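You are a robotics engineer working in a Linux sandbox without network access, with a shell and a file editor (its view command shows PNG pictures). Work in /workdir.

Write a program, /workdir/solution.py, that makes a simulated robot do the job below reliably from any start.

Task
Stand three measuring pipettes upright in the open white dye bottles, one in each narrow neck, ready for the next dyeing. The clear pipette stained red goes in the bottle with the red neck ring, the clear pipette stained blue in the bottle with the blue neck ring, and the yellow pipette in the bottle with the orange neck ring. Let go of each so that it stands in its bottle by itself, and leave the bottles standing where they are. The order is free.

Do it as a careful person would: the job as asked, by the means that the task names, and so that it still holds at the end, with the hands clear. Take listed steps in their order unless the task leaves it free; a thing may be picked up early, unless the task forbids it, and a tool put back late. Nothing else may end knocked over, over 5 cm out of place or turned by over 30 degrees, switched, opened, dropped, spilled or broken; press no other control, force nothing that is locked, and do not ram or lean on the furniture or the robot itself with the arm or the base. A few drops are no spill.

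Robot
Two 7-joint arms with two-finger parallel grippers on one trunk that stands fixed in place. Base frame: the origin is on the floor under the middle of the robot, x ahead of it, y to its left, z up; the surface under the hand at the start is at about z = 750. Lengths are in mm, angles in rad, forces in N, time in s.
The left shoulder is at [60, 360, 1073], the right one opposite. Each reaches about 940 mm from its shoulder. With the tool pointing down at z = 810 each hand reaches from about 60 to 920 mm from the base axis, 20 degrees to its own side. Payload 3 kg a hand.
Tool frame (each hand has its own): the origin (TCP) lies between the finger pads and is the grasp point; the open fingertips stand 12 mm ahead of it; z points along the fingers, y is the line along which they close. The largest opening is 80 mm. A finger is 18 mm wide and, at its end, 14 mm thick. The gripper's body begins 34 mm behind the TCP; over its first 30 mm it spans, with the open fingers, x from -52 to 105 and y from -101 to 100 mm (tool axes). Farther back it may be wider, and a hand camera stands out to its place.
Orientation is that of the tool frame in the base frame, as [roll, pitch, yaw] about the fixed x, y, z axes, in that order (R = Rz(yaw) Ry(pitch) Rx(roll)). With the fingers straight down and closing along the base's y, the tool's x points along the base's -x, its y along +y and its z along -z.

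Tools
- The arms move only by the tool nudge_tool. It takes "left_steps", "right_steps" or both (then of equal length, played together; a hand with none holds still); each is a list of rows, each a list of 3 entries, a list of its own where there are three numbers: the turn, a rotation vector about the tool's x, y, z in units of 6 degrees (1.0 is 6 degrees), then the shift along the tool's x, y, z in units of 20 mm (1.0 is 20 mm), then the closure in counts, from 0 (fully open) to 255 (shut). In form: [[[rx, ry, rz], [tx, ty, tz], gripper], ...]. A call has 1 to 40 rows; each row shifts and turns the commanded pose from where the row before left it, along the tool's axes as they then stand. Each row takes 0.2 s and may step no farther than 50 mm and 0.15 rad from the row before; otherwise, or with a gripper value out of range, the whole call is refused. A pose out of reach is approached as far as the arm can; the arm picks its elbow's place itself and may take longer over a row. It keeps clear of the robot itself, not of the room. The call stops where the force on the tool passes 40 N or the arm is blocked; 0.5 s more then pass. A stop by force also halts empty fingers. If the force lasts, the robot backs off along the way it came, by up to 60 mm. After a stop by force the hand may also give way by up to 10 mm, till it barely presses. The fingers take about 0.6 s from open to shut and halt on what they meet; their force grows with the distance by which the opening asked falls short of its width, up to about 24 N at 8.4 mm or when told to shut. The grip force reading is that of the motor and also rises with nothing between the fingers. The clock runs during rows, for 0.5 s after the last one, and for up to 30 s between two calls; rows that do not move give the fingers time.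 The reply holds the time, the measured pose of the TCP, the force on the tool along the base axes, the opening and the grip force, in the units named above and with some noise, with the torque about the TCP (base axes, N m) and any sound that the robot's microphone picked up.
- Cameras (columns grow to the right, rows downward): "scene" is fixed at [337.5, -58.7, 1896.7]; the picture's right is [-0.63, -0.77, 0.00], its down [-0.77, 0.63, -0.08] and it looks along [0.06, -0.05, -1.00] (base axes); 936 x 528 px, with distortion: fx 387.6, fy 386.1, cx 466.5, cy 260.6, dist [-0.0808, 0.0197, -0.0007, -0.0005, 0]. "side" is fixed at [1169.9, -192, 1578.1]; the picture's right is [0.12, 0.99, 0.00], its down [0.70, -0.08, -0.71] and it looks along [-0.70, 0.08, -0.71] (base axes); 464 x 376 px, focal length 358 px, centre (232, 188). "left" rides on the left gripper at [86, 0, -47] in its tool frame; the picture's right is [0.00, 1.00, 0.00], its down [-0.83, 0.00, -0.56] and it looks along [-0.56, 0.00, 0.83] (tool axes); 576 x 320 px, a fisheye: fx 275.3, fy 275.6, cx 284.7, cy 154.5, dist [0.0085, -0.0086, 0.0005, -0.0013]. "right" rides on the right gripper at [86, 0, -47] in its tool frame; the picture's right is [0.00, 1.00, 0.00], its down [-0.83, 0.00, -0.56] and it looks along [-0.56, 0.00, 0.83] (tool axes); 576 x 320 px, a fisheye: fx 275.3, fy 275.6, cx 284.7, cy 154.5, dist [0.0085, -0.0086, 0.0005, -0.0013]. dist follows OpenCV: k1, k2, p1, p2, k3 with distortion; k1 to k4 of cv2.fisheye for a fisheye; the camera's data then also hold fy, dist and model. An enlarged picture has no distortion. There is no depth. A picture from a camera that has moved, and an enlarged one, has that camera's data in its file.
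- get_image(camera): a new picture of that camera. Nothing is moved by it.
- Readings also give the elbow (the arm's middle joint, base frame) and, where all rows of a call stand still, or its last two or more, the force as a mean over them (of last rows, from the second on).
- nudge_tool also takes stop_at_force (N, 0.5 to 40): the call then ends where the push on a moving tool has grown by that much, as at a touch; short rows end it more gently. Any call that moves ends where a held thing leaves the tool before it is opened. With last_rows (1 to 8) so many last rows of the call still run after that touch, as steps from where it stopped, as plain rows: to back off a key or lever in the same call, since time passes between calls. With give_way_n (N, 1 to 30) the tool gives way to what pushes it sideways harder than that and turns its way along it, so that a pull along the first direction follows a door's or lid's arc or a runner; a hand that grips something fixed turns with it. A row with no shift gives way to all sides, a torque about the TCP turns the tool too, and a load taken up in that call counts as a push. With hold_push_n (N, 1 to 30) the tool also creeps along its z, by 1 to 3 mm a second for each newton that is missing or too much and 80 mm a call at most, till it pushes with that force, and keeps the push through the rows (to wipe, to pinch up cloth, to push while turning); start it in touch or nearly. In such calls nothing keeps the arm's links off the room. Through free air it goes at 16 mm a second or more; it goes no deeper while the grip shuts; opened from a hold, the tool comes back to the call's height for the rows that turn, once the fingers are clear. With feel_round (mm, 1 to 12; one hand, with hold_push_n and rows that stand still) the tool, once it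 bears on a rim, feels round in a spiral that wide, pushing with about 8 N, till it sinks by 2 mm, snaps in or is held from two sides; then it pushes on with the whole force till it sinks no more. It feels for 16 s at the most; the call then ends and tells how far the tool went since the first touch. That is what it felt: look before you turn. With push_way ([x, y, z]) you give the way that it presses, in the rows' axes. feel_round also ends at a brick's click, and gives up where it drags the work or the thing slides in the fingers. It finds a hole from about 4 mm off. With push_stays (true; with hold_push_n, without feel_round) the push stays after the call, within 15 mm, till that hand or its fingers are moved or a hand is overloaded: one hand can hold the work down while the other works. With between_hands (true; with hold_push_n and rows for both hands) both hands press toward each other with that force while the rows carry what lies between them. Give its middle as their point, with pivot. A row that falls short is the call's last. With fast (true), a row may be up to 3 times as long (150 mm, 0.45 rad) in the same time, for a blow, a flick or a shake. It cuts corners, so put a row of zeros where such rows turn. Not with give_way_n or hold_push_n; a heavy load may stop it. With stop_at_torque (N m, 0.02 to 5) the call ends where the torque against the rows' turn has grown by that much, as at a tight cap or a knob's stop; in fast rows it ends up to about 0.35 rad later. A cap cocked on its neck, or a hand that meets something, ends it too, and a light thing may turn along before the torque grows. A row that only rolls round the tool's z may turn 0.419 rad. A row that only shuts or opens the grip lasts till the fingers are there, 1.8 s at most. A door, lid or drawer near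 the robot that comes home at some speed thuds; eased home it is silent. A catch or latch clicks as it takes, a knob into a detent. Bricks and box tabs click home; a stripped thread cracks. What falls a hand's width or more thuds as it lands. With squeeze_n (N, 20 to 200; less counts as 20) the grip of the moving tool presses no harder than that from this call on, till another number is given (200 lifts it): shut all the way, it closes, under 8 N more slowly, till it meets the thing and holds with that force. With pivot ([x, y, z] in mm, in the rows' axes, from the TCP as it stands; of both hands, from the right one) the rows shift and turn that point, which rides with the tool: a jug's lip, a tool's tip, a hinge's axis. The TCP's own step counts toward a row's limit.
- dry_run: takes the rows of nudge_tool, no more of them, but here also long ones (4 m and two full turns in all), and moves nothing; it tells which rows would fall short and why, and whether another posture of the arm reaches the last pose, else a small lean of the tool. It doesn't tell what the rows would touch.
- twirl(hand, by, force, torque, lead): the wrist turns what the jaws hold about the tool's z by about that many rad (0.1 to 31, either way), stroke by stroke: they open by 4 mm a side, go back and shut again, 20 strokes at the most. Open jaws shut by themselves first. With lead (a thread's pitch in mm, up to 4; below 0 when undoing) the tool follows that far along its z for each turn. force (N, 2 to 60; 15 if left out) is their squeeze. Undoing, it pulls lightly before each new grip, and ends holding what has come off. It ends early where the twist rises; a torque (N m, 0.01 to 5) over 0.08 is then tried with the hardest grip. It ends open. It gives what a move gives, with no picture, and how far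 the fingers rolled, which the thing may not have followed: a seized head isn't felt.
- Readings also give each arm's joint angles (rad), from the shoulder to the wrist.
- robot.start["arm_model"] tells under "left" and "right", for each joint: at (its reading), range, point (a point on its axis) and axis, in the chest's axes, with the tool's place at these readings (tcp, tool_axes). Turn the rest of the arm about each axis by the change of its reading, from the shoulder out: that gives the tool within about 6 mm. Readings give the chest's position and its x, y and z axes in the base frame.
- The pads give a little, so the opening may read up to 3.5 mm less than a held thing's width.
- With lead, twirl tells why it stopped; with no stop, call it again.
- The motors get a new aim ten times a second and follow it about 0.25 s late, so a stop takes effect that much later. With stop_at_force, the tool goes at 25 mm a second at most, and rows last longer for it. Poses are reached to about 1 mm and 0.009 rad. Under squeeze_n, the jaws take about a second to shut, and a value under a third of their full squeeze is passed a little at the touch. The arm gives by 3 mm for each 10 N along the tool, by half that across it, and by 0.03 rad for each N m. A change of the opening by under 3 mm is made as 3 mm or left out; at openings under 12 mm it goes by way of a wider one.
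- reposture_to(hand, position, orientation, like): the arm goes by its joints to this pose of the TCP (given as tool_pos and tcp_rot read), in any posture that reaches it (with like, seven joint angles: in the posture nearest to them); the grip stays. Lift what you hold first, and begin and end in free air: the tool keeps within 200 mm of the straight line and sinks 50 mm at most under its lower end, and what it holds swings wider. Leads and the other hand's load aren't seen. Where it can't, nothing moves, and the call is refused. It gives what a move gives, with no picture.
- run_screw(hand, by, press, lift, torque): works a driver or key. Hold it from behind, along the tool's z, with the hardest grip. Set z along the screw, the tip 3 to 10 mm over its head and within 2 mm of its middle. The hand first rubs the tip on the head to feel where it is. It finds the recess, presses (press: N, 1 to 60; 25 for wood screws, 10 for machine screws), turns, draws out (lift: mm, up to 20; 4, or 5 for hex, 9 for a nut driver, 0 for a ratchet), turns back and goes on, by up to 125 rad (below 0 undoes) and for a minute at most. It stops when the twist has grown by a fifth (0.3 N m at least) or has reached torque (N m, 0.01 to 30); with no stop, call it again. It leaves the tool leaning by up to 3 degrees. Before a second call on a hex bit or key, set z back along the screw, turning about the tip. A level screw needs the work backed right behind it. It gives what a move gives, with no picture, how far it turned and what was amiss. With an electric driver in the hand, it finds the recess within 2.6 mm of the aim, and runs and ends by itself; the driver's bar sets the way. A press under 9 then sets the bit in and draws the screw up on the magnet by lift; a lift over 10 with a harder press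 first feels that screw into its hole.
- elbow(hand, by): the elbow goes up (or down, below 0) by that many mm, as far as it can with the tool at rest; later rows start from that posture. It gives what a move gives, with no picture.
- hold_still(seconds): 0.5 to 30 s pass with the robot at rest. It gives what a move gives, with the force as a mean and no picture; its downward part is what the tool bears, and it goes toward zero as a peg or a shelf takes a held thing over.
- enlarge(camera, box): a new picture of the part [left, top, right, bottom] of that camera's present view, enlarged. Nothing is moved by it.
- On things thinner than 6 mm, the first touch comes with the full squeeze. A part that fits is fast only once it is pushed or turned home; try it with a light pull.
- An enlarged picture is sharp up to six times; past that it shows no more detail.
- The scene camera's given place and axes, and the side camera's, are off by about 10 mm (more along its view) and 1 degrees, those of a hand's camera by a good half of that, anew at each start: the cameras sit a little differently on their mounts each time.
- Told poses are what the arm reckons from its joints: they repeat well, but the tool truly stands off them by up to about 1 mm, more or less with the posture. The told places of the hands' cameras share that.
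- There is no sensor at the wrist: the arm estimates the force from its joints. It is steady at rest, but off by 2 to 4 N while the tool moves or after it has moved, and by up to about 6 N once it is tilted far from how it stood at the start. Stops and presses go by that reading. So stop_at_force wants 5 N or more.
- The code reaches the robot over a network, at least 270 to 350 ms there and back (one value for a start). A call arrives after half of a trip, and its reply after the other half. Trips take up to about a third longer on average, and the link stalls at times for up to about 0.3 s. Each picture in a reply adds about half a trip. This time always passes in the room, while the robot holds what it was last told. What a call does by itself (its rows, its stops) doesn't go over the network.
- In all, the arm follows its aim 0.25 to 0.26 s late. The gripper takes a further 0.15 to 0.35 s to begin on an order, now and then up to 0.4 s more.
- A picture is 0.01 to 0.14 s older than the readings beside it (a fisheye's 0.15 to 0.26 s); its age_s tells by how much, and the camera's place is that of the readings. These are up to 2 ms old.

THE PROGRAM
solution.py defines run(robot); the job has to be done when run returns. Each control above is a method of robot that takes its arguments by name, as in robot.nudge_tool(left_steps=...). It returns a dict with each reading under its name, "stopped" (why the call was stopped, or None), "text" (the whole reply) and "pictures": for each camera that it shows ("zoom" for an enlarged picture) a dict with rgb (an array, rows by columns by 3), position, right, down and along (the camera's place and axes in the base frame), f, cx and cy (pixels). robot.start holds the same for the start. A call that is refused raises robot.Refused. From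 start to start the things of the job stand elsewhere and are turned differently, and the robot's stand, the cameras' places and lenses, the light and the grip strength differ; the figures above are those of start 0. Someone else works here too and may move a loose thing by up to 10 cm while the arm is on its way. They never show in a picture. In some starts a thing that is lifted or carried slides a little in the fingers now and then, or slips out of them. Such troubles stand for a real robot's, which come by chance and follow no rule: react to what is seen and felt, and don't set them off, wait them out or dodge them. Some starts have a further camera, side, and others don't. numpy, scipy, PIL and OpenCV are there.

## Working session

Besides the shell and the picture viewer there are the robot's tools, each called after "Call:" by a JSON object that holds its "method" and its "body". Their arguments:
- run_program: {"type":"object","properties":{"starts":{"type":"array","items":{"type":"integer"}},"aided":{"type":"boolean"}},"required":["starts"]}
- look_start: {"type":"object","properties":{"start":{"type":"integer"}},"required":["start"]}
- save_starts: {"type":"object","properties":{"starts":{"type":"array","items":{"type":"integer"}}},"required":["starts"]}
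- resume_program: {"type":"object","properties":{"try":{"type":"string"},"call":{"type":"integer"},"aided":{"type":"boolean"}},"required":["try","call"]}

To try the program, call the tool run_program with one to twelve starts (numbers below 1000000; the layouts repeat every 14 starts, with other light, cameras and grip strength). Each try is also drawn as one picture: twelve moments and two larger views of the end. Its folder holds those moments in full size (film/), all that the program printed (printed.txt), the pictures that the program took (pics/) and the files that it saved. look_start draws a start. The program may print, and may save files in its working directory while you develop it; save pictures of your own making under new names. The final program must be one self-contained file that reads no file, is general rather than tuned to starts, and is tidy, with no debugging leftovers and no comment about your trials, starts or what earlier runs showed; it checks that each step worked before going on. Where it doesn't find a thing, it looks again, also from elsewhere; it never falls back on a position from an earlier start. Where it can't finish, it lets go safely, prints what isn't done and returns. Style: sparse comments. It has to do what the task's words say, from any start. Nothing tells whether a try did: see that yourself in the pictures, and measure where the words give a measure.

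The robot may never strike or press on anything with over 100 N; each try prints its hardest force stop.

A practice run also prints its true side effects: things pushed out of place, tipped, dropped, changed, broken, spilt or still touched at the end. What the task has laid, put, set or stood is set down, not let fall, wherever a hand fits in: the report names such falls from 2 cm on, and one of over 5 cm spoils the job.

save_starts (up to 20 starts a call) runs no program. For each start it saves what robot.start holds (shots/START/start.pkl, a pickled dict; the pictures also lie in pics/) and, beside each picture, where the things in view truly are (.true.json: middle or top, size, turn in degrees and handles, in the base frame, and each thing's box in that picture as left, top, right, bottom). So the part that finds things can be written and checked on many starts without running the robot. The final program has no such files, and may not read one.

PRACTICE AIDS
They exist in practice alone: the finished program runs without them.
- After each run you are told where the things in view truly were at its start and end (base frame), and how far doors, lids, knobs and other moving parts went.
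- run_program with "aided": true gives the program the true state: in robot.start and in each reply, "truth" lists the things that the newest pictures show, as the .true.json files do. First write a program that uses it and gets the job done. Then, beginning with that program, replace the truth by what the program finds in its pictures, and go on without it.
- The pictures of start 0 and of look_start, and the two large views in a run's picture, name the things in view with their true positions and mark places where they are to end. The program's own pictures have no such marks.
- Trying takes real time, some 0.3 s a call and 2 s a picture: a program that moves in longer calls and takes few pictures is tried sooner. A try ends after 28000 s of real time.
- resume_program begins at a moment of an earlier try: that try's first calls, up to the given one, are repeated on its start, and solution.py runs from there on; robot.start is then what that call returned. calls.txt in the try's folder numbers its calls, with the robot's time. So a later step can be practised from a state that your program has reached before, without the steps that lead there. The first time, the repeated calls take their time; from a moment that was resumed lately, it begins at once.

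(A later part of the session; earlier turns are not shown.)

```bash
cd /workdir; cat src/60_motion.py src/70_plans.py
```

```text
# ---------------------------------------------------------------- moving and looking

class Body:
    """Both arms with their cameras; every move is checked against the terrain and the other arm."""

    def __init__(self, robot):
        self.robot = robot
        self.arms = {side: Arm(robot.start, side) for side in SIDES}
        self.cameras = {side: Camera(robot.start["pictures"][side], self.arms[side]) for side in SIDES}
        self.terrain = Terrain()
        self.random = np.random.default_rng(0)

    def other(self, arm):
        return self.arms[OTHER[arm.side]]

    def call(self, control, **arguments):
        try:
            reply = getattr(self.robot, control)(**arguments)
        except self.robot.Refused as refusal:
            raise NoWay(f"{control} was refused: {refusal}") from None
        for arm in self.arms.values():
            arm.read(reply)
        return reply

    def nudge(self, arm, steps, **options):
        closure = int(round(255 * (1 - arm.opening / 80)))
        rows = [[[float(v) for v in spin / rad(6)], [float(v) for v in shift / 20], closure] for spin, shift in steps]
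        return self.call("nudge_tool", **{arm.side + "_steps": rows}, **options)

    def slide(self, arm, p, R=None, step=30.0, touch=None):
        """Move the tool in a straight line; says whether it got there."""
        R = arm.R if R is None else R
        spin, shift = Rotation.from_matrix(arm.R.T @ R).as_rotvec(), arm.R.T @ (p - arm.p)
        count = min(int(max(np.linalg.norm(shift) / step, np.linalg.norm(spin) / 0.1)) + 1, 40)
        steps = [(spin / count, turn(-spin * i / count) @ shift / count) for i in range(count)]
        reply = self.nudge(arm, steps, **({"stop_at_force": touch} if touch else {}))
        return not reply["stopped"] and np.linalg.norm(arm.p - p) < 4

    def grip(self, arm, opening):
        arm.opening = opening
        still = [(np.zeros(3), np.zeros(3))]
        self.nudge(arm, still * (6 if opening == 0 else 2), squeeze_n=SQUEEZE)

    def room(self, arm, q, other_q=None):
        """The least clearance that postures leave for a move through free air, above where a bottle might stand."""
        other = self.other(arm)
        centres, radii = arm.balls(q, with_load=True)
        above = np.minimum(self.terrain.clearance(centres, 50), centres[..., 2] - TABLE - BOTTLE_HEIGHT) - radii
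        loads = slice(LINK_BALLS.stop + len(HAND_BALLS), None)
        above[:, loads] = np.minimum(self.terrain.clearance(centres, 16), centres[..., 2] - TABLE - BOTTLE_HEIGHT)[:, loads]
        gap = arms_gap(arm, q, other, other.q if other_q is None else other_q)
        return np.min([above[:, 3:].min(1), own_gap(arm, q), gap - 10], axis=0)

    def link_room(self, arm, q):
        """The least clearance of the forearm and wrist, for postures with the hand down among the things."""
        centres, radii = arm.balls(q)
        return (self.terrain.clearance(centres, 50) - radii)[:, 3:LINK_BALLS.stop].min(1)

    def skin_room(self, p, R, skin, reach):
        return self.terrain.clearance(place(p, R, skin), reach).min(1)

    def postures(self, arm, p, R):
        """For each pose the most comfortable posture and its cost, infinite where there is none."""
        seeds = arm.seeds(p, R)
        count = seeds.shape[1]
        q, arrived = arm.inverse(np.repeat(p, count, 0), np.repeat(R, count, 0), seeds.reshape(-1, 7))
        cost = np.where(arrived & (own_gap(arm, q) > 0), arm.strain(q) + 0.08 * np.abs(q - arm.q).sum(1), np.inf)
        best = cost.reshape(-1, count).argmin(1) + count * np.arange(len(p))
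        return q[best], cost[best]

    def route(self, arm, goal):
        """Postures that lead to the goal by straight joint moves, or None."""
        start_room, goal_room = self.room(arm, np.array([arm.q, goal]))

        def free(a, b):
            q = np.linspace(a, b, int(np.abs(b - a).max() / 0.04) + 2)
            need = np.minimum(15.0, np.minimum(start_room - 3 + 60 * np.abs(q - arm.q).max(1),
                                               goal_room - 3 + 60 * np.abs(q - goal).max(1)))
            return (self.room(arm, q) >= need).all()

        if free(arm.q, goal):
            return [goal]
        share = self.random.uniform(0.1, 0.9, (300, 1))
        vias = share * arm.q + (1 - share) * goal + self.random.normal(0, 0.35, (300, 7)) - [0, 0.2, 0, 0, 0, 0, 0]
        vias = np.clip(vias, arm.low + 0.2, arm.high - 0.2)
        vias = vias[(self.room(arm, vias) > 30) & (vias[:, 3] > 0.8)]
        vias = vias[np.argsort(np.linalg.norm(vias - arm.q, axis=1) + np.linalg.norm(vias - goal, axis=1))][:60]
        firsts = [via for via in vias if free(arm.q, via)]
        for via in firsts:
            if free(via, goal):
                return [via, goal]
        lasts = [via for via in vias if free(via, goal)]
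        return next(([a, b, goal] for a in firsts[:8] for b in lasts[:8] if free(a, b)), None)

    def swing(self, arm, goal):
        """Go to a posture through free air, in legs short enough to stay near a straight line."""
        route = self.route(arm, goal)
        if route is None:
            raise NoWay(f"the {arm.side} arm has no free way")
        for posture in route:
            start = arm.q
            for legs in range(1, 6):
                path = arm.forward(np.linspace(start, posture, 8 * legs + 1))[0]
                bows = [path[i:i + 9] - np.linspace(path[i], path[i + 8], 9) for i in range(0, 8 * legs, 8)]
                if np.linalg.norm(bows, axis=-1).max() < 100 and np.min(bows, (0, 1))[2] > -30:
                    break
            for q in np.linspace(start, posture, legs + 1)[1:]:
                p, R = arm.forward(q)[:2]
                reply = self.call("reposture_to", hand=arm.side, position=p[0].tolist(), like=q.tolist(),
                                  orientation=Rotation.from_matrix(R[0]).as_euler("xyz").tolist())
                if reply["stopped"]:
                    raise Setback(f"the {arm.side} arm was stopped: {reply['stopped']}")

    def go(self, arm, p, R, extra=0.0, reserved=()):
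        """Go to the cheapest of these poses that has room, also for postures reserved for the other arm."""
        q, cost = self.postures(arm, p, R)
        for other_q in (self.other(arm).q, *reserved):
            cost[self.room(arm, q, other_q) < 10] = np.inf
        for i in np.argsort(cost + extra)[:min(np.isfinite(cost).sum(), 6)]:
            with contextlib.suppress(NoWay):
                self.swing(arm, q[i])
                return True
        return False

    def standoff(self, arm, p, R, q, way):
        """The nearest posture with free air round it, straight along that way from the pose; or None."""
        distances = np.arange(0, 261, 20.0)
        postures, arrived = arm.inverse(p + distances[:, None] * way, R, np.tile(q, (len(distances), 1)))
        good = np.minimum.accumulate(arrived) & (self.room(arm, postures) > 14)
        return postures[good.argmax()] if good.any() else None

    def withdraw(self, arm, way=UP):
        """Slide out into free air."""
        if self.room(arm, arm.q[None])[0] < 8:
            posture = self.standoff(arm, arm.p, arm.R, arm.q, way)
            self.slide(arm, arm.p + 60 * way if posture is None else arm.forward(posture)[0][0], step=20.0)

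    def park(self, arm):
        spots = arm.shoulder + grid((330, 400), np.sign(arm.shoulder[1]) * np.array([180, 110]), (170, 240))
        if np.linalg.norm(spots - arm.p, axis=1).min() > 20:
            self.go(arm, spots, np.tile(np.diag([-1.0, 1.0, -1.0]), (len(spots), 1, 1)), 0.2 * np.arange(len(spots)))

    def camera_poses(self, arm, target, eyes, spins):
        """Tool poses that put the camera at each eye, facing the target, for each spin about the line of sight."""
        camera = self.cameras[arm.side]
        eyes, spins = np.repeat(eyes, len(spins), 0), np.tile(spins, len(eyes))
        along = unit(target - eyes)
        right = unit(np.cross(heading(spins) - 0.5 * along * [0, 0, 1], along))
        R = np.stack([right, np.cross(along, right), along], -1) @ turn([rad(-6), 0, 0]) @ camera.axes.T
        return eyes - R @ camera.offset, R

    def look_from(self, arm, target, eyes, extra, spins=rad(np.arange(0, 360, 30)), reserved=()):
        """Bring the camera to the cheapest of these eyes; says whether there was one."""
        if arm.opening < 80:
            self.grip(arm, 80.0)
        p, R = self.camera_poses(arm, target, eyes, spins)
        return len(eyes) > 0 and self.go(arm, p, R, np.repeat(extra, len(spins)), reserved)

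    def snap(self, arm, points, margin=0.0):
        camera = self.cameras[arm.side]
        reply = self.robot.enlarge(camera=arm.side, box=camera.box_round(arm, points, margin))
        return View(reply["pictures"]["zoom"], camera, (arm.p, arm.R), arm.width)


# ---------------------------------------------------------------- choosing grips and poses

def grips_on(rod, u, slant, roll, flip):
    """Tool poses that pinch the pipette at u, and the ways of approach square to it.

    At no slant the fingers point along the pipette to its tip, with no roll they come from above,
    and with a positive flip the camera is on the tip's side."""
    u, slant, roll, flip = (np.asarray(part, float)[:, None] for part in np.broadcast_arrays(u, slant, roll, flip))
    level, upper = across(rod.axis)
    inward = -np.cos(roll) * upper - np.sin(roll) * level
    z = np.sin(slant) * inward - np.cos(slant) * rod.axis
    x = -flip * (np.sin(slant) * rod.axis + np.cos(slant) * inward)
    return rod.at(u[:, 0]), np.stack([x, np.cross(z, x), z], -1), inward


def poses_holding(load, middles, axes, spins):
    """Tool poses that give a held pipette these middles and axes, each with its spin about the axis."""
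    middles, axes, spins = np.broadcast_arrays(middles, axes, np.asarray(spins)[:, None])
    R = turn(axes * spins) @ np.array([turn_between(load.axis, axis) for axis in axes])
    return middles - R @ load.middle, R


def by_stem(load):
    return load.place_of(np.zeros(3)) < BULB_FROM + 4


def way_out(load):
    """Places in the tool frame along which the open hand leaves the pipette: straight back, then slanting up."""
    return RETREAT @ np.array([unit(load.axis * load.axis[2] - UP), load.axis])


def hands_gap(p, R):
    """The gap between one hand and the other at these poses in its tool frame, with the fingers open or shut."""
    fingers = np.vstack([finger_boxes(TAKING_OPENING), finger_boxes(6)])
    skin, boxes = np.vstack([box_skin(PALM_BOXES, 45), box_skin(fingers, 14)]), np.vstack([PALM_BOXES, fingers])
    return np.minimum(box_distance(place(p, R, skin), boxes), box_distance((skin - p[:, None]) @ R, boxes)).min(1)


def second_grips(load):
    """Where the other hand can take a held pipette by its bulb: poses in the holder's tool frame, and costs."""
    rolls = rad(np.arange(0, 360, 30))
    u, slant, roll, flip = np.vstack([grid((58, 66), [0], rolls, [1]), grid([60], [rad(40)], rolls, (1, -1))]).T
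    level, upper = across(load.axis)
    p, R, _ = grips_on(load, u, slant, np.arctan2(level[1], upper[1]) + roll, flip)
    gaps = np.min([hands_gap(p - shift, R) - np.linalg.norm(shift) / 20
                   for shift in (-40 * load.axis, *way_out(load))], axis=0)
    cost = 0.5 * np.abs(np.sin(roll)) + 0.3 * slant + 0.04 * (u - 58) + 0.1 * np.maximum(16 - gaps, 0)
    return p[gaps > 6], R[gaps > 6], cost[gaps > 6]


class Planner(Body):
    """Chooses among sampled poses by cost; after setbacks the costs are jittered so that other ones get a turn."""

    def __init__(self, robot):
        super().__init__(robot)
        self.jitter = 0.0

    def shaken(self, cost):
        return cost + self.jitter * self.random.random(cost.shape)

    def working_postures(self, arm, p, R):
        q, cost = self.postures(arm, p, R)
        return q, np.where(self.link_room(arm, q) > 5, cost, np.inf)

    def plan_standing(self, arm, load, colour):
        """The best pose with the pipette on the bottle's floor or, if it is held by the stem, part way in."""
        depth, slack = (ENTRY, ENTRY - 14) if by_stem(load) else (SEATED, 12)
        p, R = poses_holding(load, self.terrain.bottles[colour] + (HALF - depth) * UP, UP, rad(np.arange(0, 360, 15)))
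        short = np.maximum(3 - self.skin_room(p, R, finger_skin(RELEASE_OPENING, 6), 2), 0)
        short = np.maximum(short, 6 - self.skin_room(p, R, PALM_SKIN, 6))
        p, R, short = (part[short < slack] for part in (p + short[:, None] * UP, R, short))
        if not len(p):
            return None
        q, cost = self.working_postures(arm, p, R)
        cost[~arm.inverse(p + 135 * UP, R, q)[1]] = np.inf
        cost += 0.05 * np.clip(15 - self.skin_room(p, R, PALM_SKIN, 20), 0, 20) + 2 * short / slack
        cost += np.clip(np.linalg.norm(R - arm.R, axis=(1, 2)), 0, 0.3) * (load is arm.load)
        return self.best_hold(arm, load, colour, map(Hold, self.shaken(cost), p, R, q, depth - short))

    def plan_offer(self, arm, load, colour):
        """The best pose for passing the pipette to the other hand in free air."""
        x, z, lean, spins = grid((450, 550), TABLE + np.array([260, 330]), rad([0, 30, 55]), rad(np.arange(0, 360, 30))).T
        axes = heading(-np.sign(arm.shoulder[1]) * np.pi / 2, np.pi / 2 - lean)
        p, R = poses_holding(load, np.column_stack([x, 0 * x, z]), axes, spins)
        q, cost = self.postures(arm, p, R)
        cost = np.where(self.room(arm, q) > 14, cost + (z - z.min()) / 200, np.inf)
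        return self.best_hold(arm, load, colour, map(Hold, self.shaken(cost), p, R, q, itertools.repeat(None)))

    def best_hold(self, arm, load, colour, holds):
        """The cheapest of these; for a pipette held by the stem the other hand's taking it counts too."""
        holds = sorted((hold for hold in holds if hold.cost < np.inf), key=lambda hold: hold.cost)
        if not holds or not by_stem(load):
            return next(iter(holds), None)
        best, grips = None, self.taking_grips(arm, load, colour, holds[0].depth)
        for hold in holds:
            if best and hold.cost > best.cost - 1:
                break
            taking = self.plan_taking(arm, load, hold, grips)
            if taking and (not best or hold.cost + taking.cost < best.cost):
                best = hold._replace(cost=hold.cost + taking.cost)
        return best

    def taking_grips(self, giver, load, colour, depth):
        """The other hand's grips on the bulb; away from the bottle they bear the cost of getting there."""
        p, R, cost = second_grips(load)
        if depth is None:
            loads = [load.to_tool(*pose) for pose in zip(p, R)]
            kinds = [tuple(taken.axis.round(1)) for taken in loads]
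            onward = {kind: self.standing_cost(self.other(giver), taken, colour)
                      for kind, taken in dict(zip(kinds, loads)).items()}
            cost = cost + [onward[kind] for kind in kinds]
        return p, R, cost

    def plan_taking(self, giver, load, hold, grips):
        """The pose in which the other hand takes the bulb from the giver, who then backs out of its way."""
        taker = self.other(giver)
        path = hold.p + way_out(load) @ hold.R.T
        out, reached = giver.inverse(path[[2, -1]], hold.R, [hold.q] * 2)
        if (not len(grips[2]) or not reached.all() or own_gap(giver, out).min() < 0
                or self.link_room(giver, out).min() < 5 or self.skin_room(path, hold.R[None], PALM_SKIN, 6).min() < 4):
            return None
        p, R = hold.p + grips[0] @ hold.R.T, hold.R @ grips[1]
        q, cost = self.postures(taker, p, R)
        seated = p if hold.depth is None else p - (SEATED - hold.depth) * UP
        low, reached = taker.inverse(seated, R, q, rounds=12)
        high, reached_high = taker.inverse(p + 100 * hold.R @ load.axis, R, q, rounds=12)
        gap = np.min([arms_gap(taker, own, giver, other[None], hands=False)
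                      for own, other in ((q, hold.q), (high, hold.q), (q, out[0]), (q, out[1]))], axis=0)
        clear = (reached & reached_high & (gap > 15) & (self.link_room(taker, low) > 5)
                 & (self.skin_room(seated, R, PALM_SKIN, 6) > 6))
        cost = self.shaken(np.where(clear, cost + grips[2] + np.maximum(50 - gap, 0) / 50, np.inf))
        best = cost.argmin()
        return Hold(cost[best], p[best], R[best], q[best], hold.depth) if cost[best] < np.inf else None

    def standing_cost(self, arm, load, colour):
        """What it costs to stand the pipette, allowing that a bulb may pitch a little in the fingers."""
        if by_stem(load):
            plan = (self.plan_standing if colour in WET else self.plan_offer)(arm, load, colour)
            return plan.cost + HANDOVER_COST if plan else np.inf
        spins = turn(np.outer(rad([0, -8, 8]), [0, 1, 0]))
        plans = [self.plan_standing(arm, load.from_tool(np.zeros(3), spin), colour) for spin in spins]
        return np.mean([plan.cost if plan else 8.0 for plan in plans]) if plans[0] else np.inf

    def swivels_freely(self, rod, u, skew):
        """Whether the pipette has room to turn on the table about the place u."""
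        places = np.arange(-HALF, HALF + 1, 4.0)
        swept = rod.at(u) + (rod.at(places) - rod.at(u)) @ turn(np.outer(np.linspace(0, -skew, 16), UP))
        return self.terrain.clearance(swept, 10).min() > -4

    def free_grips(self, rod, wet):
        """Grips on a lying pipette that leave the hand clear; one that is skewed swivels it as the fingers shut."""
        lying = rod.at(BULB)[2] < TABLE + 13
        rolls = rad([0, -4, 4] if lying else [0, -12, 12, -24, 24, -36, 36])
        rows = grid(np.arange(-48, 13, 10), rad([60, 68, 76, 90, 105, 120]), rolls, (1, -1))
        if not wet:
            rows = np.vstack([rows, grid([BULB_GRIP], rad([30, 45, 60, 75, 90]), rolls, (1, -1))])
        u, slant, roll, _ = rows.T
        centres, square, square_inward = grips_on(rod, *rows.T)
        styles = [(34.0, 0.0, 0.0), (24.0, 0.0, 0.5)]
        styles += [(34 + 0.3 * abs(skew), rad(skew), 0.5 + abs(skew) / 30) for skew in (-42, -30, -15, 15, 30, 42) if lying]
        found = []
        for opening, skew, surcharge in styles:
            R, inward = turn(skew * UP) @ square, square_inward @ turn(skew * UP).T
            skin = np.vstack([finger_skin(opening), finger_skin(2 * radius_at(BULB))])
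            shallow = np.maximum(0.5 - self.skin_room(centres, R, skin, 2), 0) / -inward[:, 2]
            bite = 12 * np.sin(slant) + 9 * np.abs(np.cos(slant)) - shallow
            p = centres - shallow[:, None] * inward
            for i in np.nonzero(bite > np.where(u > BULB_FROM, 3.8, 2.4))[0]:
                path, turns = p[i] - np.outer((0, APPROACH / 2, APPROACH), inward[i]), np.tile(R[i], (3, 1, 1))
                load = rod.to_tool(centres[i] - shallow[i] * square_inward[i], square[i])
                if (self.skin_room(path, turns, PALM_SKIN, 4).min() < 3
                        or self.skin_room(path[1:], turns[1:], skin, 2).min() < 1
                        or box_distance(load.at(np.linspace(-HALF, HALF, 38)), PALM_BOXES).min() < 10
                        or skew and not self.swivels_freely(rod, u[i], skew)):
                    continue
                tight = (np.clip(10 - self.skin_room(path[:1], turns[:1], PALM_SKIN, 12)[0], 0, 15) / 15
                         + np.clip(-self.skin_room(path[:1], turns[:1], skin, 6)[0], 0, 6) / 8)
                cost = surcharge + tight + 0.25 * max(8 - bite[i], 0) + 1.5 * roll[i] ** 2
                found.append(Grip(cost, p[i], R[i], inward[i], opening, load, tuple(rows[i, [0, 1, 3]])))
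        return found

    def rank_grips(self, rod, colour):
        """Rows of (cost up to the bottle, own cost, hand, grip, posture), the cheapest first."""
        grips, options = self.free_grips(rod, colour in WET), []
        for arm in self.arms.values() if grips else ():
            q, cost = self.working_postures(arm, np.array([g.p for g in grips]), np.array([g.R for g in grips]))
            cost = self.shaken(cost + [grip.cost for grip in grips])
            options += [(cost[i], arm, grips[i], q[i]) for i in np.nonzero(np.isfinite(cost))[0]]
        onward, rows = {}, []
        for cost, arm, grip, q in sorted(options, key=lambda option: option[0] + HANDOVER_COST * by_stem(option[2].load)):
            key = arm.side, grip.kind
            alike = sum(known[0] == arm.side and known[1][1:] == grip.kind[1:] and onward[known] < np.inf for known in onward)
            least = cost + (HANDOVER_COST + 1) * by_stem(grip.load)
            if key not in onward and alike < 2 and least < min((row[0] for row in rows), default=np.inf):
                onward[key] = self.standing_cost(arm, grip.load, colour)
            rows.append((cost + onward.get(key, np.inf), cost, arm, grip, q))
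        return sorted(rows, key=lambda row: row[:2])

    def plan_grip(self, rod, colour):
        """The hand, the grip and the posture above it that lead to the bottle most easily."""
        for _, _, arm, grip, q in self.rank_grips(rod, colour)[:25]:
            arm.load = grip.load
            posture = self.standoff(arm, grip.p - APPROACH * grip.inward, grip.R, q, UP)
            arm.load = None
            if posture is not None and self.route(arm, posture) is not None:
                return arm, grip, posture
        raise Setback("neither hand finds room for a grip on the pipette")

    def free_sites(self, count):
        """Middles and axes for a pipette on bare table beyond the bottles, with room for a hand to take it again."""
        terrain, front = self.terrain, min(rim[0] for rim in self.terrain.bottles.values()) - BODY
        middles = self.random.uniform((front, -450, TABLE), (front + 450, 450, TABLE), (20000, 3))
        axes = heading(self.random.uniform(0, 2 * np.pi, len(middles)), rad(2))
        frames = np.stack([axes, np.cross(UP, axes)], 1)
        own, palm = (middles[:, None] + points @ frames
                     for points in (grid(np.linspace(-HALF, HALF, 9), [0]), grid((0, BULB), range(-100, 101, 25))))
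        rough = terrain.heights(20)[terrain.cells(own)].max(1) - TABLE - 6
        crowded = terrain.heights(30)[terrain.cells(palm)].max(1) - TABLE - 35
        cost = np.maximum(rough, 0) / 2 + np.clip(crowded, 0, 20) / 3 + 100 * (own[..., 0].min(1) < front)
        few = np.argsort(cost)[:count]
        return middles[few], axes[few], cost[few]

    def layings(self, arm):
        """Poses with the held pipette low over free sites, each with a posture in free air above it."""
        middles, axes, site_cost = self.free_sites(100)
        site, spins, rise = grid(range(len(middles)), rad(np.arange(0, 360, 20)), (0, 0.15)).T
        site = site.astype(int)
        p, R = poses_holding(arm.load, middles[site], unit(axes[site] + np.outer(rise, UP)), spins)
        lift = -np.min([self.skin_room(p, R, arm.load.at(np.arange(-HALF, HALF + 1, 4.0)), 10) - 4,
                        self.skin_room(p, R, finger_skin(30, 6), 4) - 1, self.skin_room(p, R, PALM_SKIN, 10) - 4], axis=0)
        few = np.argsort(site_cost[site] + lift / 4)[:200]
        site, lift, p, R = site[few], lift[few], p[few] + lift[few, None] * UP, R[few]
        q, cost = self.working_postures(arm, p, R)
        cost += site_cost[site] + lift / 4
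        while np.isfinite(cost).any():
            i = cost.argmin()
            cost[site == site[i]] = np.inf
            posture = self.standoff(arm, p[i], R[i], q[i], UP)
            if posture is not None and self.route(arm, posture) is not None:
                yield p[i], R[i], posture

    def plan_laying(self, arm, colour):
        """The best way to lay the held pipette down, if possible so that it can be taken on to its bottle."""
        options = list(itertools.islice(self.layings(arm), 8))
        if not options:
            raise Setback("the hand reaches no free place to lay the pipette")
        for p, R, posture in options:
            laid = arm.load.from_tool(p, R)
            laid = Rod(np.append(laid.middle[:2], TABLE + 6), laid.axis * [1, 1, 0])
            if any(np.isfinite(row[0]) for row in self.rank_grips(laid, colour)):
                return p, R, posture
        return options[0]
```

```bash
cd /workdir; cat src/75_look.py src/80_job.py dev_tail.py
```

```text
# ---------------------------------------------------------------- looking for things

# For the left hand, mirrored for the right: x and y of the spot looked at, azimuth, tilt and spin of the camera.
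SURVEY = ((420, 230, 0, 5, 0), (430, 20, 90, 15, 60), (780, 30, 0, 25, 20), (790, 290, 30, 12, -30),
          (600, 170, 180, 25, 120))


def sight_blocked(arm, eyes, points):
    """For each eye the share of the points that this arm hides."""
    lines = points[:, None] + np.linspace(0.03, 1, 30)[:, None] * (eyes[:, None, None] - points[:, None])
    centres, radii = arm.balls(arm.q[None])
    links = np.linalg.norm(lines[..., None, :] - centres[0, LINK_BALLS], axis=-1) - radii[LINK_BALLS]
    gaps = np.minimum(box_distance((lines - arm.p) @ arm.R, hand_boxes(arm.width)), links.min(-1))
    return (gaps.min(2) < 4).mean(1)


class Observer(Planner):
    """Keeps what the hands' cameras have shown: the bottles, the terrain and the likely places of the pipettes."""

    def __init__(self, robot):
        super().__init__(robot)
        self.calibration = Calibration(list(self.cameras.values()))
        self.sightings = {colour: [] for colour in COLOURS}
        self.surveys = 0

    def free_arms(self, point):
        """The empty hands, the one nearer to the point first."""
        arms = [arm for arm in self.arms.values() if not arm.load]
        return sorted(arms, key=lambda arm: np.linalg.norm(arm.shoulder - point))

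    def survey(self):
        """Look over the whole table, each time from somewhat different places."""
        views, spread = [], min(self.surveys, 1)
        self.surveys += 1
        for arm in self.free_arms(-UP):
            self.park(self.other(arm))
            mirror, own = np.sign(arm.shoulder[1]), []
            for row in SURVEY:
                x, y, azimuth, tilt, spin = row + spread * self.random.normal(0, (50, 50, 40, 5, 10))
                target = np.array([x, mirror * y, TABLE + 20])
                eyes = target - np.outer((440, 490), heading(rad(-mirror * azimuth), rad(tilt - 90)))
                spins = rad(-mirror * (spin + np.array([0, -15, 15, -40, 40])))
                if self.look_from(arm, target, eyes, np.array([0.0, 2.0]), spins):
                    own.append(self.snap(arm, target, 230))
            if own:
                balance_colours(self.cameras[arm.side], own)
            views += own
        self.calibration.add(views)
        self.terrain.bottles.update(find_bottles(views))
        rods = find_rods(views)
        self.sightings = {colour: stained(views, rods, colour, 0.25)[:2] for colour in COLOURS}
        self.terrain.work = [rods[0].middle for rods in self.sightings.values() if rods]
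        self.terrain.measure(views, np.array([640.0, 0.0]), 600)

    def note_bottles(self, views):
        """Take over the bottles' places from these views; gives the colours of those seen."""
        known = self.terrain.bottles
        found = {colour: rim for colour, rim in find_bottles(views).items()
                 if np.linalg.norm(rim - known.get(colour, rim)) < 140}
        known.update(found)
        self.terrain.changed()
        return set(found)

    def views_round(self, target):
        """Pictures of a spot on the table from round about it."""
        views = []
        azimuth, tilt, distance = grid(rad(np.arange(0, 360, 30)), rad([8, 20, 30]), (320, 390)).T
        sights = heading(azimuth, np.pi / 2 - tilt)
        for arm in self.free_arms(target):
            self.park(self.other(arm))
            while len(views) < 6:
                cost = self.shaken((distance - 320) / 100 + 2 * np.abs(tilt - rad(22)))
                for view in views:
                    apart = np.linalg.norm(sights - unit(view.position - target), axis=1)
                    cost = cost + np.interp(apart, (0.15, 0.25, 0.55), (50, 4, 0))
                few = np.argsort(cost)[:min((cost < 20).sum(), 36)]
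                if not self.look_from(arm, target, target + (distance[:, None] * sights)[few], cost[few]):
                    break
                views.append(self.snap(arm, target, 170))
            if len(views) >= 3:
                return views
        raise Setback("the cameras cannot get round the pipette")

    def locate(self, colour):
        """The pipette's pose from close by, with the terrain round it."""
        if not self.sightings[colour] or colour not in self.terrain.bottles:
            self.survey()
        if colour not in self.terrain.bottles:
            raise Setback("its bottle is not in sight")
        sightings = self.sightings[colour]
        while sightings:
            guess = sightings.pop(0)
            target = guess.at(CAP) - 50 * unit(guess.axis * [1, 1, 0])
            views = self.views_round(target)
            self.calibration.add(views)
            self.note_bottles(views)
            rods = stained(views, find_rods(views, target), colour, 0.3)
            sightings[:0] = rods[:1]
            if rods and rods[0].score > 0.42 and np.linalg.norm(rods[0].at(CAP - 50) - target) < 45:
                self.terrain.work.append(rods[0].middle)
                self.terrain.mark(colour, filled=False)
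                self.terrain.measure(views, target, 190, rods[:1])
                self.terrain.leave_out(rods[0])
                return rods[0]
            if rods and rods[0].distance(guess) < 10:
                sightings.pop(0)
        raise Setback("the pipette is not in sight")

    def still_there(self, arm, rod):
        """Whether the hand's own camera sees the pipette where it lay."""
        view = self.snap(arm, rod.at(np.array([-HALF, HALF])), 40)
        shown = OUTLINE[view.shows(rod.at(OUTLINE[:, 0]))]
        return len(shown) > 30 and stray(view, rod, shown) < 5

    def watch(self, arm, points, sideways, reserved=(), earlier=()):
        """Two more pictures of these points from apart, best along sideways, with the other arm's postures kept free."""
        target = points.mean(0)
        azimuth, elevation, distance = grid(rad(np.arange(0, 360, 15)), rad([25, 38, 52]), (270, 340)).T
        sights = heading(azimuth, elevation)
        eyes = target + distance[:, None] * sights
        own = self.shaken(6 * sight_blocked(self.other(arm), eyes, points) + elevation + (distance - 270) / 200
                          + np.maximum(np.linalg.norm(eyes - arm.shoulder, axis=1) - 650, 0) / 100)
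        views = list(earlier)
        for weight in (2, 1):
            cost = own + weight * (1 - np.abs(sights @ sideways))
            for view in views:
                apart = np.linalg.norm(np.cross(sights, unit(view.position - target)), axis=1)
                cost += np.interp(apart, (0.25, 0.45, 0.75), (20, 3, 0))
            order = np.argsort(cost)
            if not any(self.look_from(arm, target, eyes[few], cost[few], reserved=reserved)
                       for few in (order[:36], order[36:100])):
                raise Setback(f"the {arm.side} camera finds no place to watch from")
            views.append(self.snap(arm, points, 60))
        return views

    def measure_load(self, arm, views):
        """Find how the pipette sits in the fingers."""
        self.check_hold(arm)
        load = fit_load(views, arm)
        if load.score < 0.2:
            raise Setback("the pipette does not show clearly in the fingers")
        arm.load = load

    def check_entry(self, arm, rim):
        """See from the other hand that the bottle and the pipette over it are still in line."""
        self.check_hold(arm)
        view = self.snap(self.other(arm), np.array([rim - 10 * UP, arm.held().at(BULB_FROM)]), 60)
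        seen, support = fit_bottle([view], rim, 1.0)
        if support < 0.2 or np.linalg.norm(np.cross(seen - rim, unit(rim - view.position))) > 3:
            raise Setback("the bottle has moved")
        outline = free_part(OUTLINE, arm.load)
        if stray(view, arm.held(), outline[arm.held().at(outline[:, 0])[:, 2] > rim[2] + 3]) > 4:
            raise Setback("the pipette has shifted in the fingers")

    def check_hold(self, arm):
        if not arm.holds():
            raise Setback("the pipette is not in the fingers")

    def stands(self, colour):
        """Whether the pictures show a bulb rising from this pipette's bottle; a faint one is looked at again."""
        if colour not in self.terrain.bottles:
            return False
        arm, views = self.free_arms(self.terrain.bottles[colour])[0], []
        self.park(self.other(arm))
        for enough in (0.4, 0.28):
            views = self.watch(arm, self.terrain.bottles[colour] + np.outer((-20, 0, 20, 40), UP), np.zeros(3), earlier=views)
            if colour in self.note_bottles(views) and fit_standing(views, self.terrain.bottles[colour]).score > enough:
                self.terrain.mark(colour, filled=True)
                return True
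        return False


# ---------------------------------------------------------------- the job

class Job(Observer):
    def pick(self, colour):
        """Take the pipette from where it lies; gives the hand that holds it."""
        rod = self.locate(colour)
        for arm in self.arms.values():
            self.park(arm)
        arm, grip, posture = self.plan_grip(rod, colour)
        before = grip.p - APPROACH * grip.inward
        self.grip(arm, grip.opening)
        self.swing(arm, posture)
        self.approach(arm, before + 50 * UP, grip.R)
        if not self.still_there(arm, rod):
            raise Setback("the pipette is not where it lay")
        self.approach(arm, before, grip.R)
        self.reach_in(arm, grip, feel=rod.at(BULB)[2] < TABLE + 13)
        self.grip(arm, 0)
        self.check_hold(arm)
        arm.load, self.sightings[colour] = grip.load, []
        self.withdraw(arm)
        self.check_hold(arm)
        return arm

    def approach(self, arm, p, R):
        if not self.slide(arm, p, R, touch=BUMP):
            raise Setback(f"the {arm.side} hand met something on its way")

    def reach_in(self, arm, grip, feel):
        """Bring the open fingers round the pipette; with feel they find the table by touch and stop just over it."""
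        for _ in range(2):
            if self.slide(arm, grip.p + 6 * feel * grip.inward, grip.R, step=2.0, touch=TOUCH) and not feel:
                return
            if (grip.p - arm.p) @ grip.inward < 3.5:
                self.slide(arm, arm.p - 1.2 * grip.inward, grip.R)
                return
        raise Setback("the fingers met something beside the pipette")

    def come_in(self, arm, p, R, q, way=UP):
        """Go through free air to a place that way off this pose, and from there straight to it."""
        posture = self.standoff(arm, p, R, q, way)
        if posture is None:
            raise NoWay(f"the {arm.side} hand has no room to come in")
        self.swing(arm, posture)
        self.approach(arm, p, R)

    def hover(self, arm, colour):
        """Hold the pipette upright with its tip over the rim; gives the pose that it is to be lowered to."""
        plan = self.plan_standing(arm, arm.load, colour)
        if not plan:
            raise Setback("the hands have no room at the bottle")
        above = plan.p + (plan.depth + HOVER) * UP
        if np.linalg.norm(above - arm.p) < 40 and np.trace(arm.R.T @ plan.R) > 2.85:
            self.approach(arm, above, plan.R)
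        else:
            self.park(self.other(arm))
            self.withdraw(arm)
            self.come_in(arm, above, plan.R, plan.q)
        return plan

    def aim(self, arm, colour):
        """Hover and correct till the other hand sees the pipette in line with the neck; gives the way down."""
        for _ in range(5):
            plan = self.hover(arm, colour)
            self.check_hold(arm)
            points = self.terrain.bottles[colour] + np.outer((-10, 0, 20, 45, 70, 95), UP)
            if by_stem(arm.load):
                points = np.vstack([points[:3], arm.held().at(np.array([-50, 35, 55, HALF]))])
            views = self.watch(self.other(arm), points, arm.R[:, 1], [plan.q, (plan.q + arm.q) / 2])
            self.measure_load(arm, views)
            if colour not in self.note_bottles(views):
                self.withdraw(arm)
                self.survey()
                continue
            misses = arm.held().at(np.array([-HALF, HALF])) - self.terrain.bottles[colour]
            descent, room = misses[0, 2] + plan.depth, arm.p[2] - plan.p[2]
            if np.linalg.norm(misses[:, :2], axis=1).max() < 4 and misses[0, 2] > 8 and descent < room + 6:
                return -np.append(misses[:, :2].mean(0), min(descent, room))
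        raise Setback("the pipette does not come to rest over the neck")

    def offer(self, arm, colour):
        """Hold the pipette out in free air, and measure how it sits in the fingers."""
        self.park(self.other(arm))
        plan = self.plan_offer(arm, arm.load, colour)
        if not plan:
            raise Setback("the hands find no way to pass the pipette")
        self.swing(arm, plan.q)
        self.check_hold(arm)
        self.measure_load(arm, self.watch(self.other(arm), arm.held().at(np.arange(-50, 71, 20)), arm.R[:, 1]))

    def hand_over(self, giver, colour, depth=None):
        """In free air, or with the tip that deep in the bottle, the other hand takes the bulb; gives that hand."""
        taker, load = self.other(giver), giver.load
        plan = self.plan_taking(giver, load, Hold(0.0, giver.p, giver.R, giver.q, depth),
                                self.taking_grips(giver, load, colour, depth))
        if not plan:
            raise Setback("the other hand does not reach the bulb")
        axis, path = giver.held().axis, giver.p + way_out(load) @ giver.R.T
        self.grip(taker, TAKING_OPENING)
        try:
            self.come_in(taker, plan.p, plan.R, plan.q, axis)
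            self.check_hold(giver)
            self.grip(taker, 0)
            self.check_hold(taker)
        except Setback:
            self.grip(taker, TAKING_OPENING)
            self.withdraw(taker, axis)
            self.park(taker)
            raise
        taker.load = giver.held().to_tool(taker.p, taker.R)
        self.let_go(giver, TAKING_OPENING)
        self.slide(giver, path[2], touch=BUMP)
        self.slide(giver, path[-1], step=15.0)
        self.withdraw(giver)
        self.park(giver)
        return taker

    def stand(self, arm, colour):
        """Lower the held pipette onto its bottle's floor and let go."""
        way = self.aim(arm, colour)
        rim, bottom, R = self.terrain.bottles[colour], arm.p + way, arm.R

        def depth():
            return rim[2] - arm.held().at(-HALF)[2]

        for stop in (-6, ENTRY):
            self.approach(arm, np.append(bottom[:2], max(bottom[2], arm.p[2] + depth() - stop)), R)
            self.check_entry(arm, rim)
        if by_stem(arm.load):
            arm = self.hand_over(arm, colour, depth())
            bottom, R = arm.p - (SEATED - depth()) * UP, arm.R
        self.check_hold(arm)
        if not self.slide(arm, bottom, R, touch=BUMP) and arm.p[2] - bottom[2] > 15:
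            raise Setback("the pipette met something in the bottle")
        self.let_go(arm, RELEASE_OPENING)
        self.slide(arm, arm.p + 70 * UP, R, step=15.0)
        self.terrain.mark(colour, filled=True)
        self.withdraw(arm)

    def let_go(self, arm, opening):
        self.grip(arm, opening)
        arm.load = None

    def put_down(self, arm, colour):
        """Lay the held pipette on a free part of the table."""
        self.park(self.other(arm))
        p, R, posture = self.plan_laying(arm, colour)
        self.swing(arm, posture)
        self.slide(arm, p, R, touch=TOUCH)
        self.sightings[colour] = [arm.held()]
        self.let_go(arm, 30.0)
        self.withdraw(arm)

    def recover(self):
        """Bring both hands into free air, and open those that have lost their hold."""
        for arm in self.arms.values():
            if arm.opening == 0 and not (arm.load and arm.holds()):
                self.let_go(arm, 30.0)
            self.withdraw(arm)

    def holder(self):
        return next((arm for arm in self.arms.values() if arm.load), None)

    def place(self, colour):
        """One attempt at a pipette, from wherever the last one ended."""
        arm = self.holder() or self.pick(colour)
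        if self.standing_cost(arm, arm.load, colour) == np.inf:
            self.put_down(arm, colour)
            arm = self.pick(colour)
        if by_stem(arm.load) and colour not in WET:
            self.offer(arm, colour)
            arm = self.hand_over(arm, colour)
        self.stand(arm, colour)

    def attempt(self, colour, step, *arguments):
        """Run a step and give its answer; after a setback, clear the hands and give False."""
        try:
            return step(*arguments) is not False
        except Setback as setback:
            print(f"{colour} pipette: {setback}")
            with contextlib.suppress(Setback):
                self.recover()
            return False

    def deliver(self, colour, boldness):
        """Try a few times to stand one pipette, and end with empty hands."""
        for tries in range(3):
            self.jitter = 0.5 * (tries + boldness)
            if self.attempt(colour, self.place, colour):
                break
            if not self.holder() and not self.sightings[colour] and self.attempt(colour, self.stands, colour):
                break
        for _ in range(4):
            if self.holder():
                self.attempt(colour, self.put_down, self.holder(), colour)

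    def work(self):
        missing = COLOURS
        for boldness in range(4):
            for colour in missing:
                if not self.holder():
                    self.deliver(colour, boldness)
            self.jitter = 0.0
            missing = [colour for colour in COLOURS if not self.attempt(colour, self.stands, colour)]
            if not missing:
                break
        for arm in self.arms.values():
            with contextlib.suppress(Setback):
                self.park(arm)
        for colour in missing:
            print(f"Not done: the {colour} pipette is not seen standing in its bottle.")


def run(robot):
    Job(robot).work()


# ================= development log
import pickle, time, traceback
LOG = []
class Spy:
    def __init__(s, robot): s.r = robot; s.truth = {}; s.t = 0; s.n = 0; s.last = robot.start; s.note(robot.start)
    def note(s, r):
        s.t = r.get('t', s.t)
        for t in r.get('truth', []): s.truth[t['name'] + (str(round(t['centre'][1] / 1000)) if 0 else '')] = t
    def __getattr__(s, k):
        a = getattr(s.r, k)
        if k in ('start', 'Refused'): return a
        def f(**kw):
            try: r = a(**kw)
            except s.r.Refused as e:
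                say('  REFUSED', k, e, {x: np.round(y, 2).tolist() for x, y in kw.items() if x in ('position', 'like')}, 'from', s.last['left_joint angles'], s.last['right_joint angles'], kw.get('hand')); raise
            s.note(r); s.n += 1; s.last = r if 't' in r and 'left_tool_pos' in r else s.last; s.any = r
            if r.get('stopped'): say('  stopped', k, str(r['stopped'])[:150])
            return r
        return f
SPY = None
NOTES = open('notes.txt', 'w')
def say(*a):
    with np.printoptions(precision=1, suppress=True, linewidth=200):
        print('[%3d %4.0fs]' % (SPY.n, SPY.t), *a, file=NOTES, flush=True)
def pack(v):
    return dict(jpg=cv2.imencode('.png', v.raw[..., ::-1])[1], f=v.f, centre=v.centre, told=v.told, told_axes=v.told_axes, tool=v.tool,
                opening=v.opening, error=v.camera.error.copy(), gains=v.camera.gains.copy(), truth=getattr(v, 'truth', None))
def keep(kind, views, **kw):
    pickle.dump(dict(kind=kind, call=SPY.n, views=[pack(v) for v in views], **kw), open('log_%03d_%s.pkl' % (SPY.n, kind), 'wb'))
def rs(r): return '%.2f m=%s a=%s' % (r.score, np.round(r.middle, 1), np.round(r.axis, 3).tolist())
def rt(r): return (r.middle, r.axis, r.score)
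def wrap(owner, name, after):
    get = (lambda: owner[name]) if isinstance(owner, dict) else (lambda: getattr(owner, name))
    f = get()
    def g(*a, **k):
        t = time.process_time()
        try: r = f(*a, **k)
        except Setback as e: say(name, 'SETBACK', e); raise
        after(r, time.process_time() - t, *a, **k); return r
    g.__name__ = name
    if isinstance(owner, dict): owner[name] = g
    else: setattr(owner, name, g)
G = globals()
wrap(Body, 'snap', lambda r, t, *a, **k: setattr(r, 'truth', SPY.any.get('truth')))
wrap(G, 'find_rods', lambda r, t, views, near=None: (keep('rods', views, near=near, rods=[rt(x) for x in r]), say('find_rods %.0fs' % t, len(views), ' | '.join('%.2f %s %s' % (x.score, x.middle.round(), np.round(list(stains(views, x).values()), 2).tolist()) for x in r[:5] if x.score > 0.22))))
wrap(G, 'find_bottles', lambda r, t, views: say('bottles', {k: v.round(1).tolist() for k, v in r.items()}))
wrap(G, 'fit_load', lambda r, t, views, arm: (keep('load', views, p=arm.p, R=arm.R, prior=rt(arm.load), load=rt(r)), say('fit_load %.1fs' % t, arm.side, rs(r), 'shift %.1f' % r.distance(arm.load), 'w %.1f' % arm.width, 'base', r.from_tool(arm.p, arm.R).middle, 'each', np.round([rate_rod([v], r.from_tool(arm.p, arm.R), free_part(OUTLINE, r)) for v in views], 2).tolist())))
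wrap(G, 'fit_standing', lambda r, t, views, rim: (keep('standing', views, rim=rim, rod=rt(r)), say('fit_standing', rs(r))))
wrap(G, 'stray', lambda r, t, view, rod, outline: (keep('stray', [view], rod=rt(rod), outline=outline), say('stray %.1f score %.2f' % (r, fit_rod([view], rod, ((1.2, 0.8), (0.5, 0.3)), outline).score))))
wrap(G, 'fit_bottle', lambda r, t, views, rim, reach=2.0: len(views) == 1 and say('bottle check', r[0] - rim, '%.2f' % r[1]))
def _there(r, t, self, arm, rod):
    say('still_there', r)
LASTVIEW = [None]
wrap(Body, 'snap', lambda r, t, *a, **k: LASTVIEW.__setitem__(0, r))
wrap(Observer, 'still_there', _there)
def _grip(r, t, self, rod, colour):
    arm, g, q = r
    say('plan_grip %.0fs' % t, arm.side, 'u=%d a=%.0f flip=%d roll=%.0f open=%.0f cost %.2f' % (g.kind[0], np.degrees(g.kind[1]), g.kind[2], np.degrees(np.arcsin(g.R[2, 1])), g.opening, g.cost), g.p, rs(rod))
wrap(Planner, 'plan_grip', _grip)
wrap(Observer, 'locate', lambda r, t, self, c: pickle.dump(dict(measured=self.terrain.measured.astype(np.float16), bottles=self.terrain.bottles, work=self.terrain.work, filled=self.terrain.filled, rod=rt(r), colour=c), open('terr_%03d.pkl' % SPY.n, 'wb')))
wrap(Body, 'slide', lambda r, t, self, arm, p, *a, **k: say('  slide', arm.side, r, arm.p, 'err', arm.p - p, 'F', SPY.last[arm.side + '_ft_force']))
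wrap(Body, 'grip', lambda r, t, self, arm, o: say('  grip', arm.side, o, arm.width))
wrap(Body, 'go', lambda r, t, self, arm, *a, **k: r or say('  go failed', arm.side))
wrap(Job, 'hover', lambda r, t, self, arm, rim: say('hover', arm.side, '%.0fs cost %.2f depth %.1f' % (t, r.cost, r.depth), 'z', np.round(r.R[:, 2], 2).tolist()))
wrap(Observer, 'watch', lambda r, t, *a, **k: keep('watch', r))
wrap(Job, 'come_in', lambda r, t, self, arm, p, R, q, *a: say('come_in', arm.side, p, 'z', np.round(R[:, 2], 2).tolist(), 'x', np.round(R[:, 0], 2).tolist()))
wrap(Job, 'aim', lambda r, t, *a: say('way', r))
for n in ('survey', 'pick', 'offer', 'hand_over', 'stand', 'put_down', 'recover'):
    wrap(Job, n, lambda r, t, *a, n=n: say(n, 'done', *[x for x in a[1:] if isinstance(x, str)]))
_run = run
def run(robot):
    global SPY
    SPY = Spy(robot)
    try: _run(SPY)
    except Exception: say(traceback.format_exc()); raise
    say('end')
```

```bash
cd /workdir; export OMP_NUM_THREADS=1 OPENBLAS_NUM_THREADS=1; cat t_err.py lg.py; python t_err.py 'runs/01[789]_*'
```

```text
from lg import *
rows=[]
for f in sorted(glob.glob(sys.argv[1]+'/log_*_load.pkl')):
    d=pickle.load(open(f,'rb')); r=Rod(*d['load']).from_tool(d['p'],d['R'])
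    T=[t for v in d['views'] for t in (v['truth'] or [])]
    P=[t for t in T if t['name'].endswith('pipette')]
    if not P: continue
    t=min(P,key=lambda t:np.linalg.norm(t['centre']-r.middle))
    if np.linalg.norm(t['centre']-r.middle)>30: continue
    e=r.middle-t['centre']; tl=d['R'].T@(t['centre']-d['p'])
    rows.append(e); 
    if np.linalg.norm(e)>2.5 or len(sys.argv)>2: print(f[5:],t['name'][:4],'err',e.round(1),'tool err',(d['R'].T@e).round(1),'true in tool',tl.round(1),'%.2f'%r.score)
rows=np.array(rows); print(len(rows),rows.mean(0),rows.std(0),np.abs(rows).max(0))
from dv import *
import types
def views_of(d):
    out=[]
    for v in d['views']:
        cam=types.SimpleNamespace(error=v['error'],gains=v['gains'])
        A=v['told_axes']
        shot=dict(rgb=cv2.imdecode(v['jpg'],1)[...,::-1].copy(),f=v['f'],cx=v['centre'][0],cy=v['centre'][1],position=v['told'],right=A[:,0],down=A[:,1],along=A[:,2])
        w=View(shot,cam,v['tool'],v['opening']); w.truth=v['truth']; out.append(w)
    return out
def getlog(f):
    d=pickle.load(open(f,'rb')); return d,views_of(d)
def truth_near(views,point):
    T=[t for v in views for t in (v.truth or []) if t['name'].endswith('pipette')]
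    if not T: return None
    return min(T,key=lambda t:np.linalg.norm(t['centre']-point))
def draw(v,rods,outline=OUTLINE,cols=((0,255,0),(255,0,255),(0,255,255))):
    im=np.clip(v.rgb,0,255).astype(np.uint8).copy()
    for r,c in zip(rods,cols):
        for p in v.project(silhouette(v.position,r.middle[None],r.axis[None],outline[::2])[0][0]):
            if np.abs(p).max()<3000: cv2.circle(im,tuple(np.rint(p*16).astype(int)),12,c,-1,cv2.LINE_AA,4)
    return im
if __name__=='__main__':
    ims=[]
    for f in sys.argv[1:]:
        d,V=getlog(f)
        if d['kind']=='load':
            r=Rod(*d['load']).from_tool(d['p'],d['R']); pr=Rod(*d['prior']).from_tool(d['p'],d['R']); rods=[r]
        elif d['kind']=='rods': rods=[Rod(*x) for x in d['rods'][:3]]; r=rods[0]
        else: r=Rod(*d['rod']); rods=[r]
        t=truth_near(V,r.middle)
        print(f,'fit',r.middle,r.axis,'%.2f'%r.score,'truth',t and (t['centre'],t['yaw'],t['tilt']))
        ims+=[draw(v,rods) for v in V]
    sheet(ims,3 if len(ims)%4 else 4,'v/a.png',min(1,(12/len(ims))**.5*.7))
017_start16/log_074_load.pkl red- err [-3.7 -5.2 -0.5] tool err [0.3 6.4 0.7] true in tool [-8.8 -2.   7.2] 0.45
017_start16/log_080_load.pkl red- err [-1.5 -3.2  0.3] tool err [-0.3  3.6 -0.3] true in tool [-8.6 -1.2  7.8] 0.46
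017_start16/log_143_load.pkl blue err [-2.4 -2.2 -0.6] tool err [-0.6 -3.3  0.2] true in tool [18.6  1.6 -1.2] 0.44
017_start16/log_149_load.pkl blue err [-2.2 -1.3 -0.9] tool err [-0.9 -2.4  0.6] true in tool [18.9  1.2 -1.5] 0.46
017_start21/log_052_load.pkl yell err [ 0.3 -1.7  3.3] tool err [ 3.3 -1.7 -0.8] true in tool [-52.9  -1.2  21.6] 0.70
017_start21/log_142_load.pkl blue err [-1.9 -3.1 -0.7] tool err [0.4 3.5 1.1] true in tool [-17.1  -2.   -1.1] 0.40
018_start30/log_066_load.pkl yell err [ 2.7 -0.7  1.2] tool err [ 2.9 -0.7  0.8] true in tool [-36.8  -0.7  44.5] 0.79
018_start31/log_067_load.pkl yell err [ 1.5  0.7 14.8] tool err [ 10.    1.5 -10.9] true in tool [-37.9   1.6  44.1] 0.60
018_start31/log_074_load.pkl yell err [ 1.9 -0.1  3.2] tool err [ 2.   1.9 -2.5] true in tool [-37.    1.3  44.6] 0.77
018_start31/log_118_load.pkl red- err [-2.4 -0.7 -0.1] tool err [ 0.4  2.5 -0.2] true in tool [-9.6 -1.8  4.2] 0.42
018_start38/log_051_load.pkl yell err [ 0.2 -3.5  0.2] tool err [ 0.1 -3.5 -0.3] true in tool [-56.5  -1.4   6.4] 0.69
018_start38/log_117_load.pkl blue err [-1.6 -3.3 -1.4] tool err [-1.4 -3.7  0.2] true in tool [31.2  1.4  1.9] 0.35
018_start38/log_124_load.pkl blue err [-1.2 -3.1 -1.2] tool err [-1.3 -3.2 -0.1] true in tool [31.   1.6  1.8] 0.34
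019_start29/log_059_load.pkl yell err [ 0.9 -1.3  2.1] tool err [ 1.8 -1.4 -1.3] true in tool [-50.4  -1.5  31.6] 0.69
019_start29/log_101_load.pkl red- err [-3.1 -2.7 -0.1] tool err [-0.1  4.1  0.3] true in tool [-22.9  -1.7   1.6] 0.40
019_start29/log_107_load.pkl red- err [-4.8 -3.9  0.8] tool err [-1.   6.2  0.2] true in tool [-22.8  -1.9   1.8] 0.43
019_start29/log_113_load.pkl red- err [-6.  -5.2  0.4] tool err [-0.1  8.   0. ] true in tool [-22.3  -2.2   2. ] 0.40
019_start36/log_111_load.pkl red- err [-0.8 -2.5 -0.4] tool err [0.4 2.6 0.3] true in tool [-26.7  -1.7  -1.5] 0.42
019_start39/log_053_load.pkl yell err [ 0.4 -1.2  2.6] tool err [ 1.9 -1.1 -1.9] true in tool [-44.2  -1.6  37.7] 0.68
019_start41/log_054_load.pkl yell err [2.  0.4 2.8] tool err [ 2.2 -0.2 -2.7] true in tool [-48.3  -1.9  36.5] 0.74
019_start41/log_059_load.pkl yell err [ 1.2 -1.3  2.9] tool err [ 2.2 -1.6 -2. ] true in tool [-49.4  -1.5  36.9] 0.71
49 [-0.38 -1.35  0.44] [1.87 1.34 2.39] [ 6.04  5.24 14.78]
```

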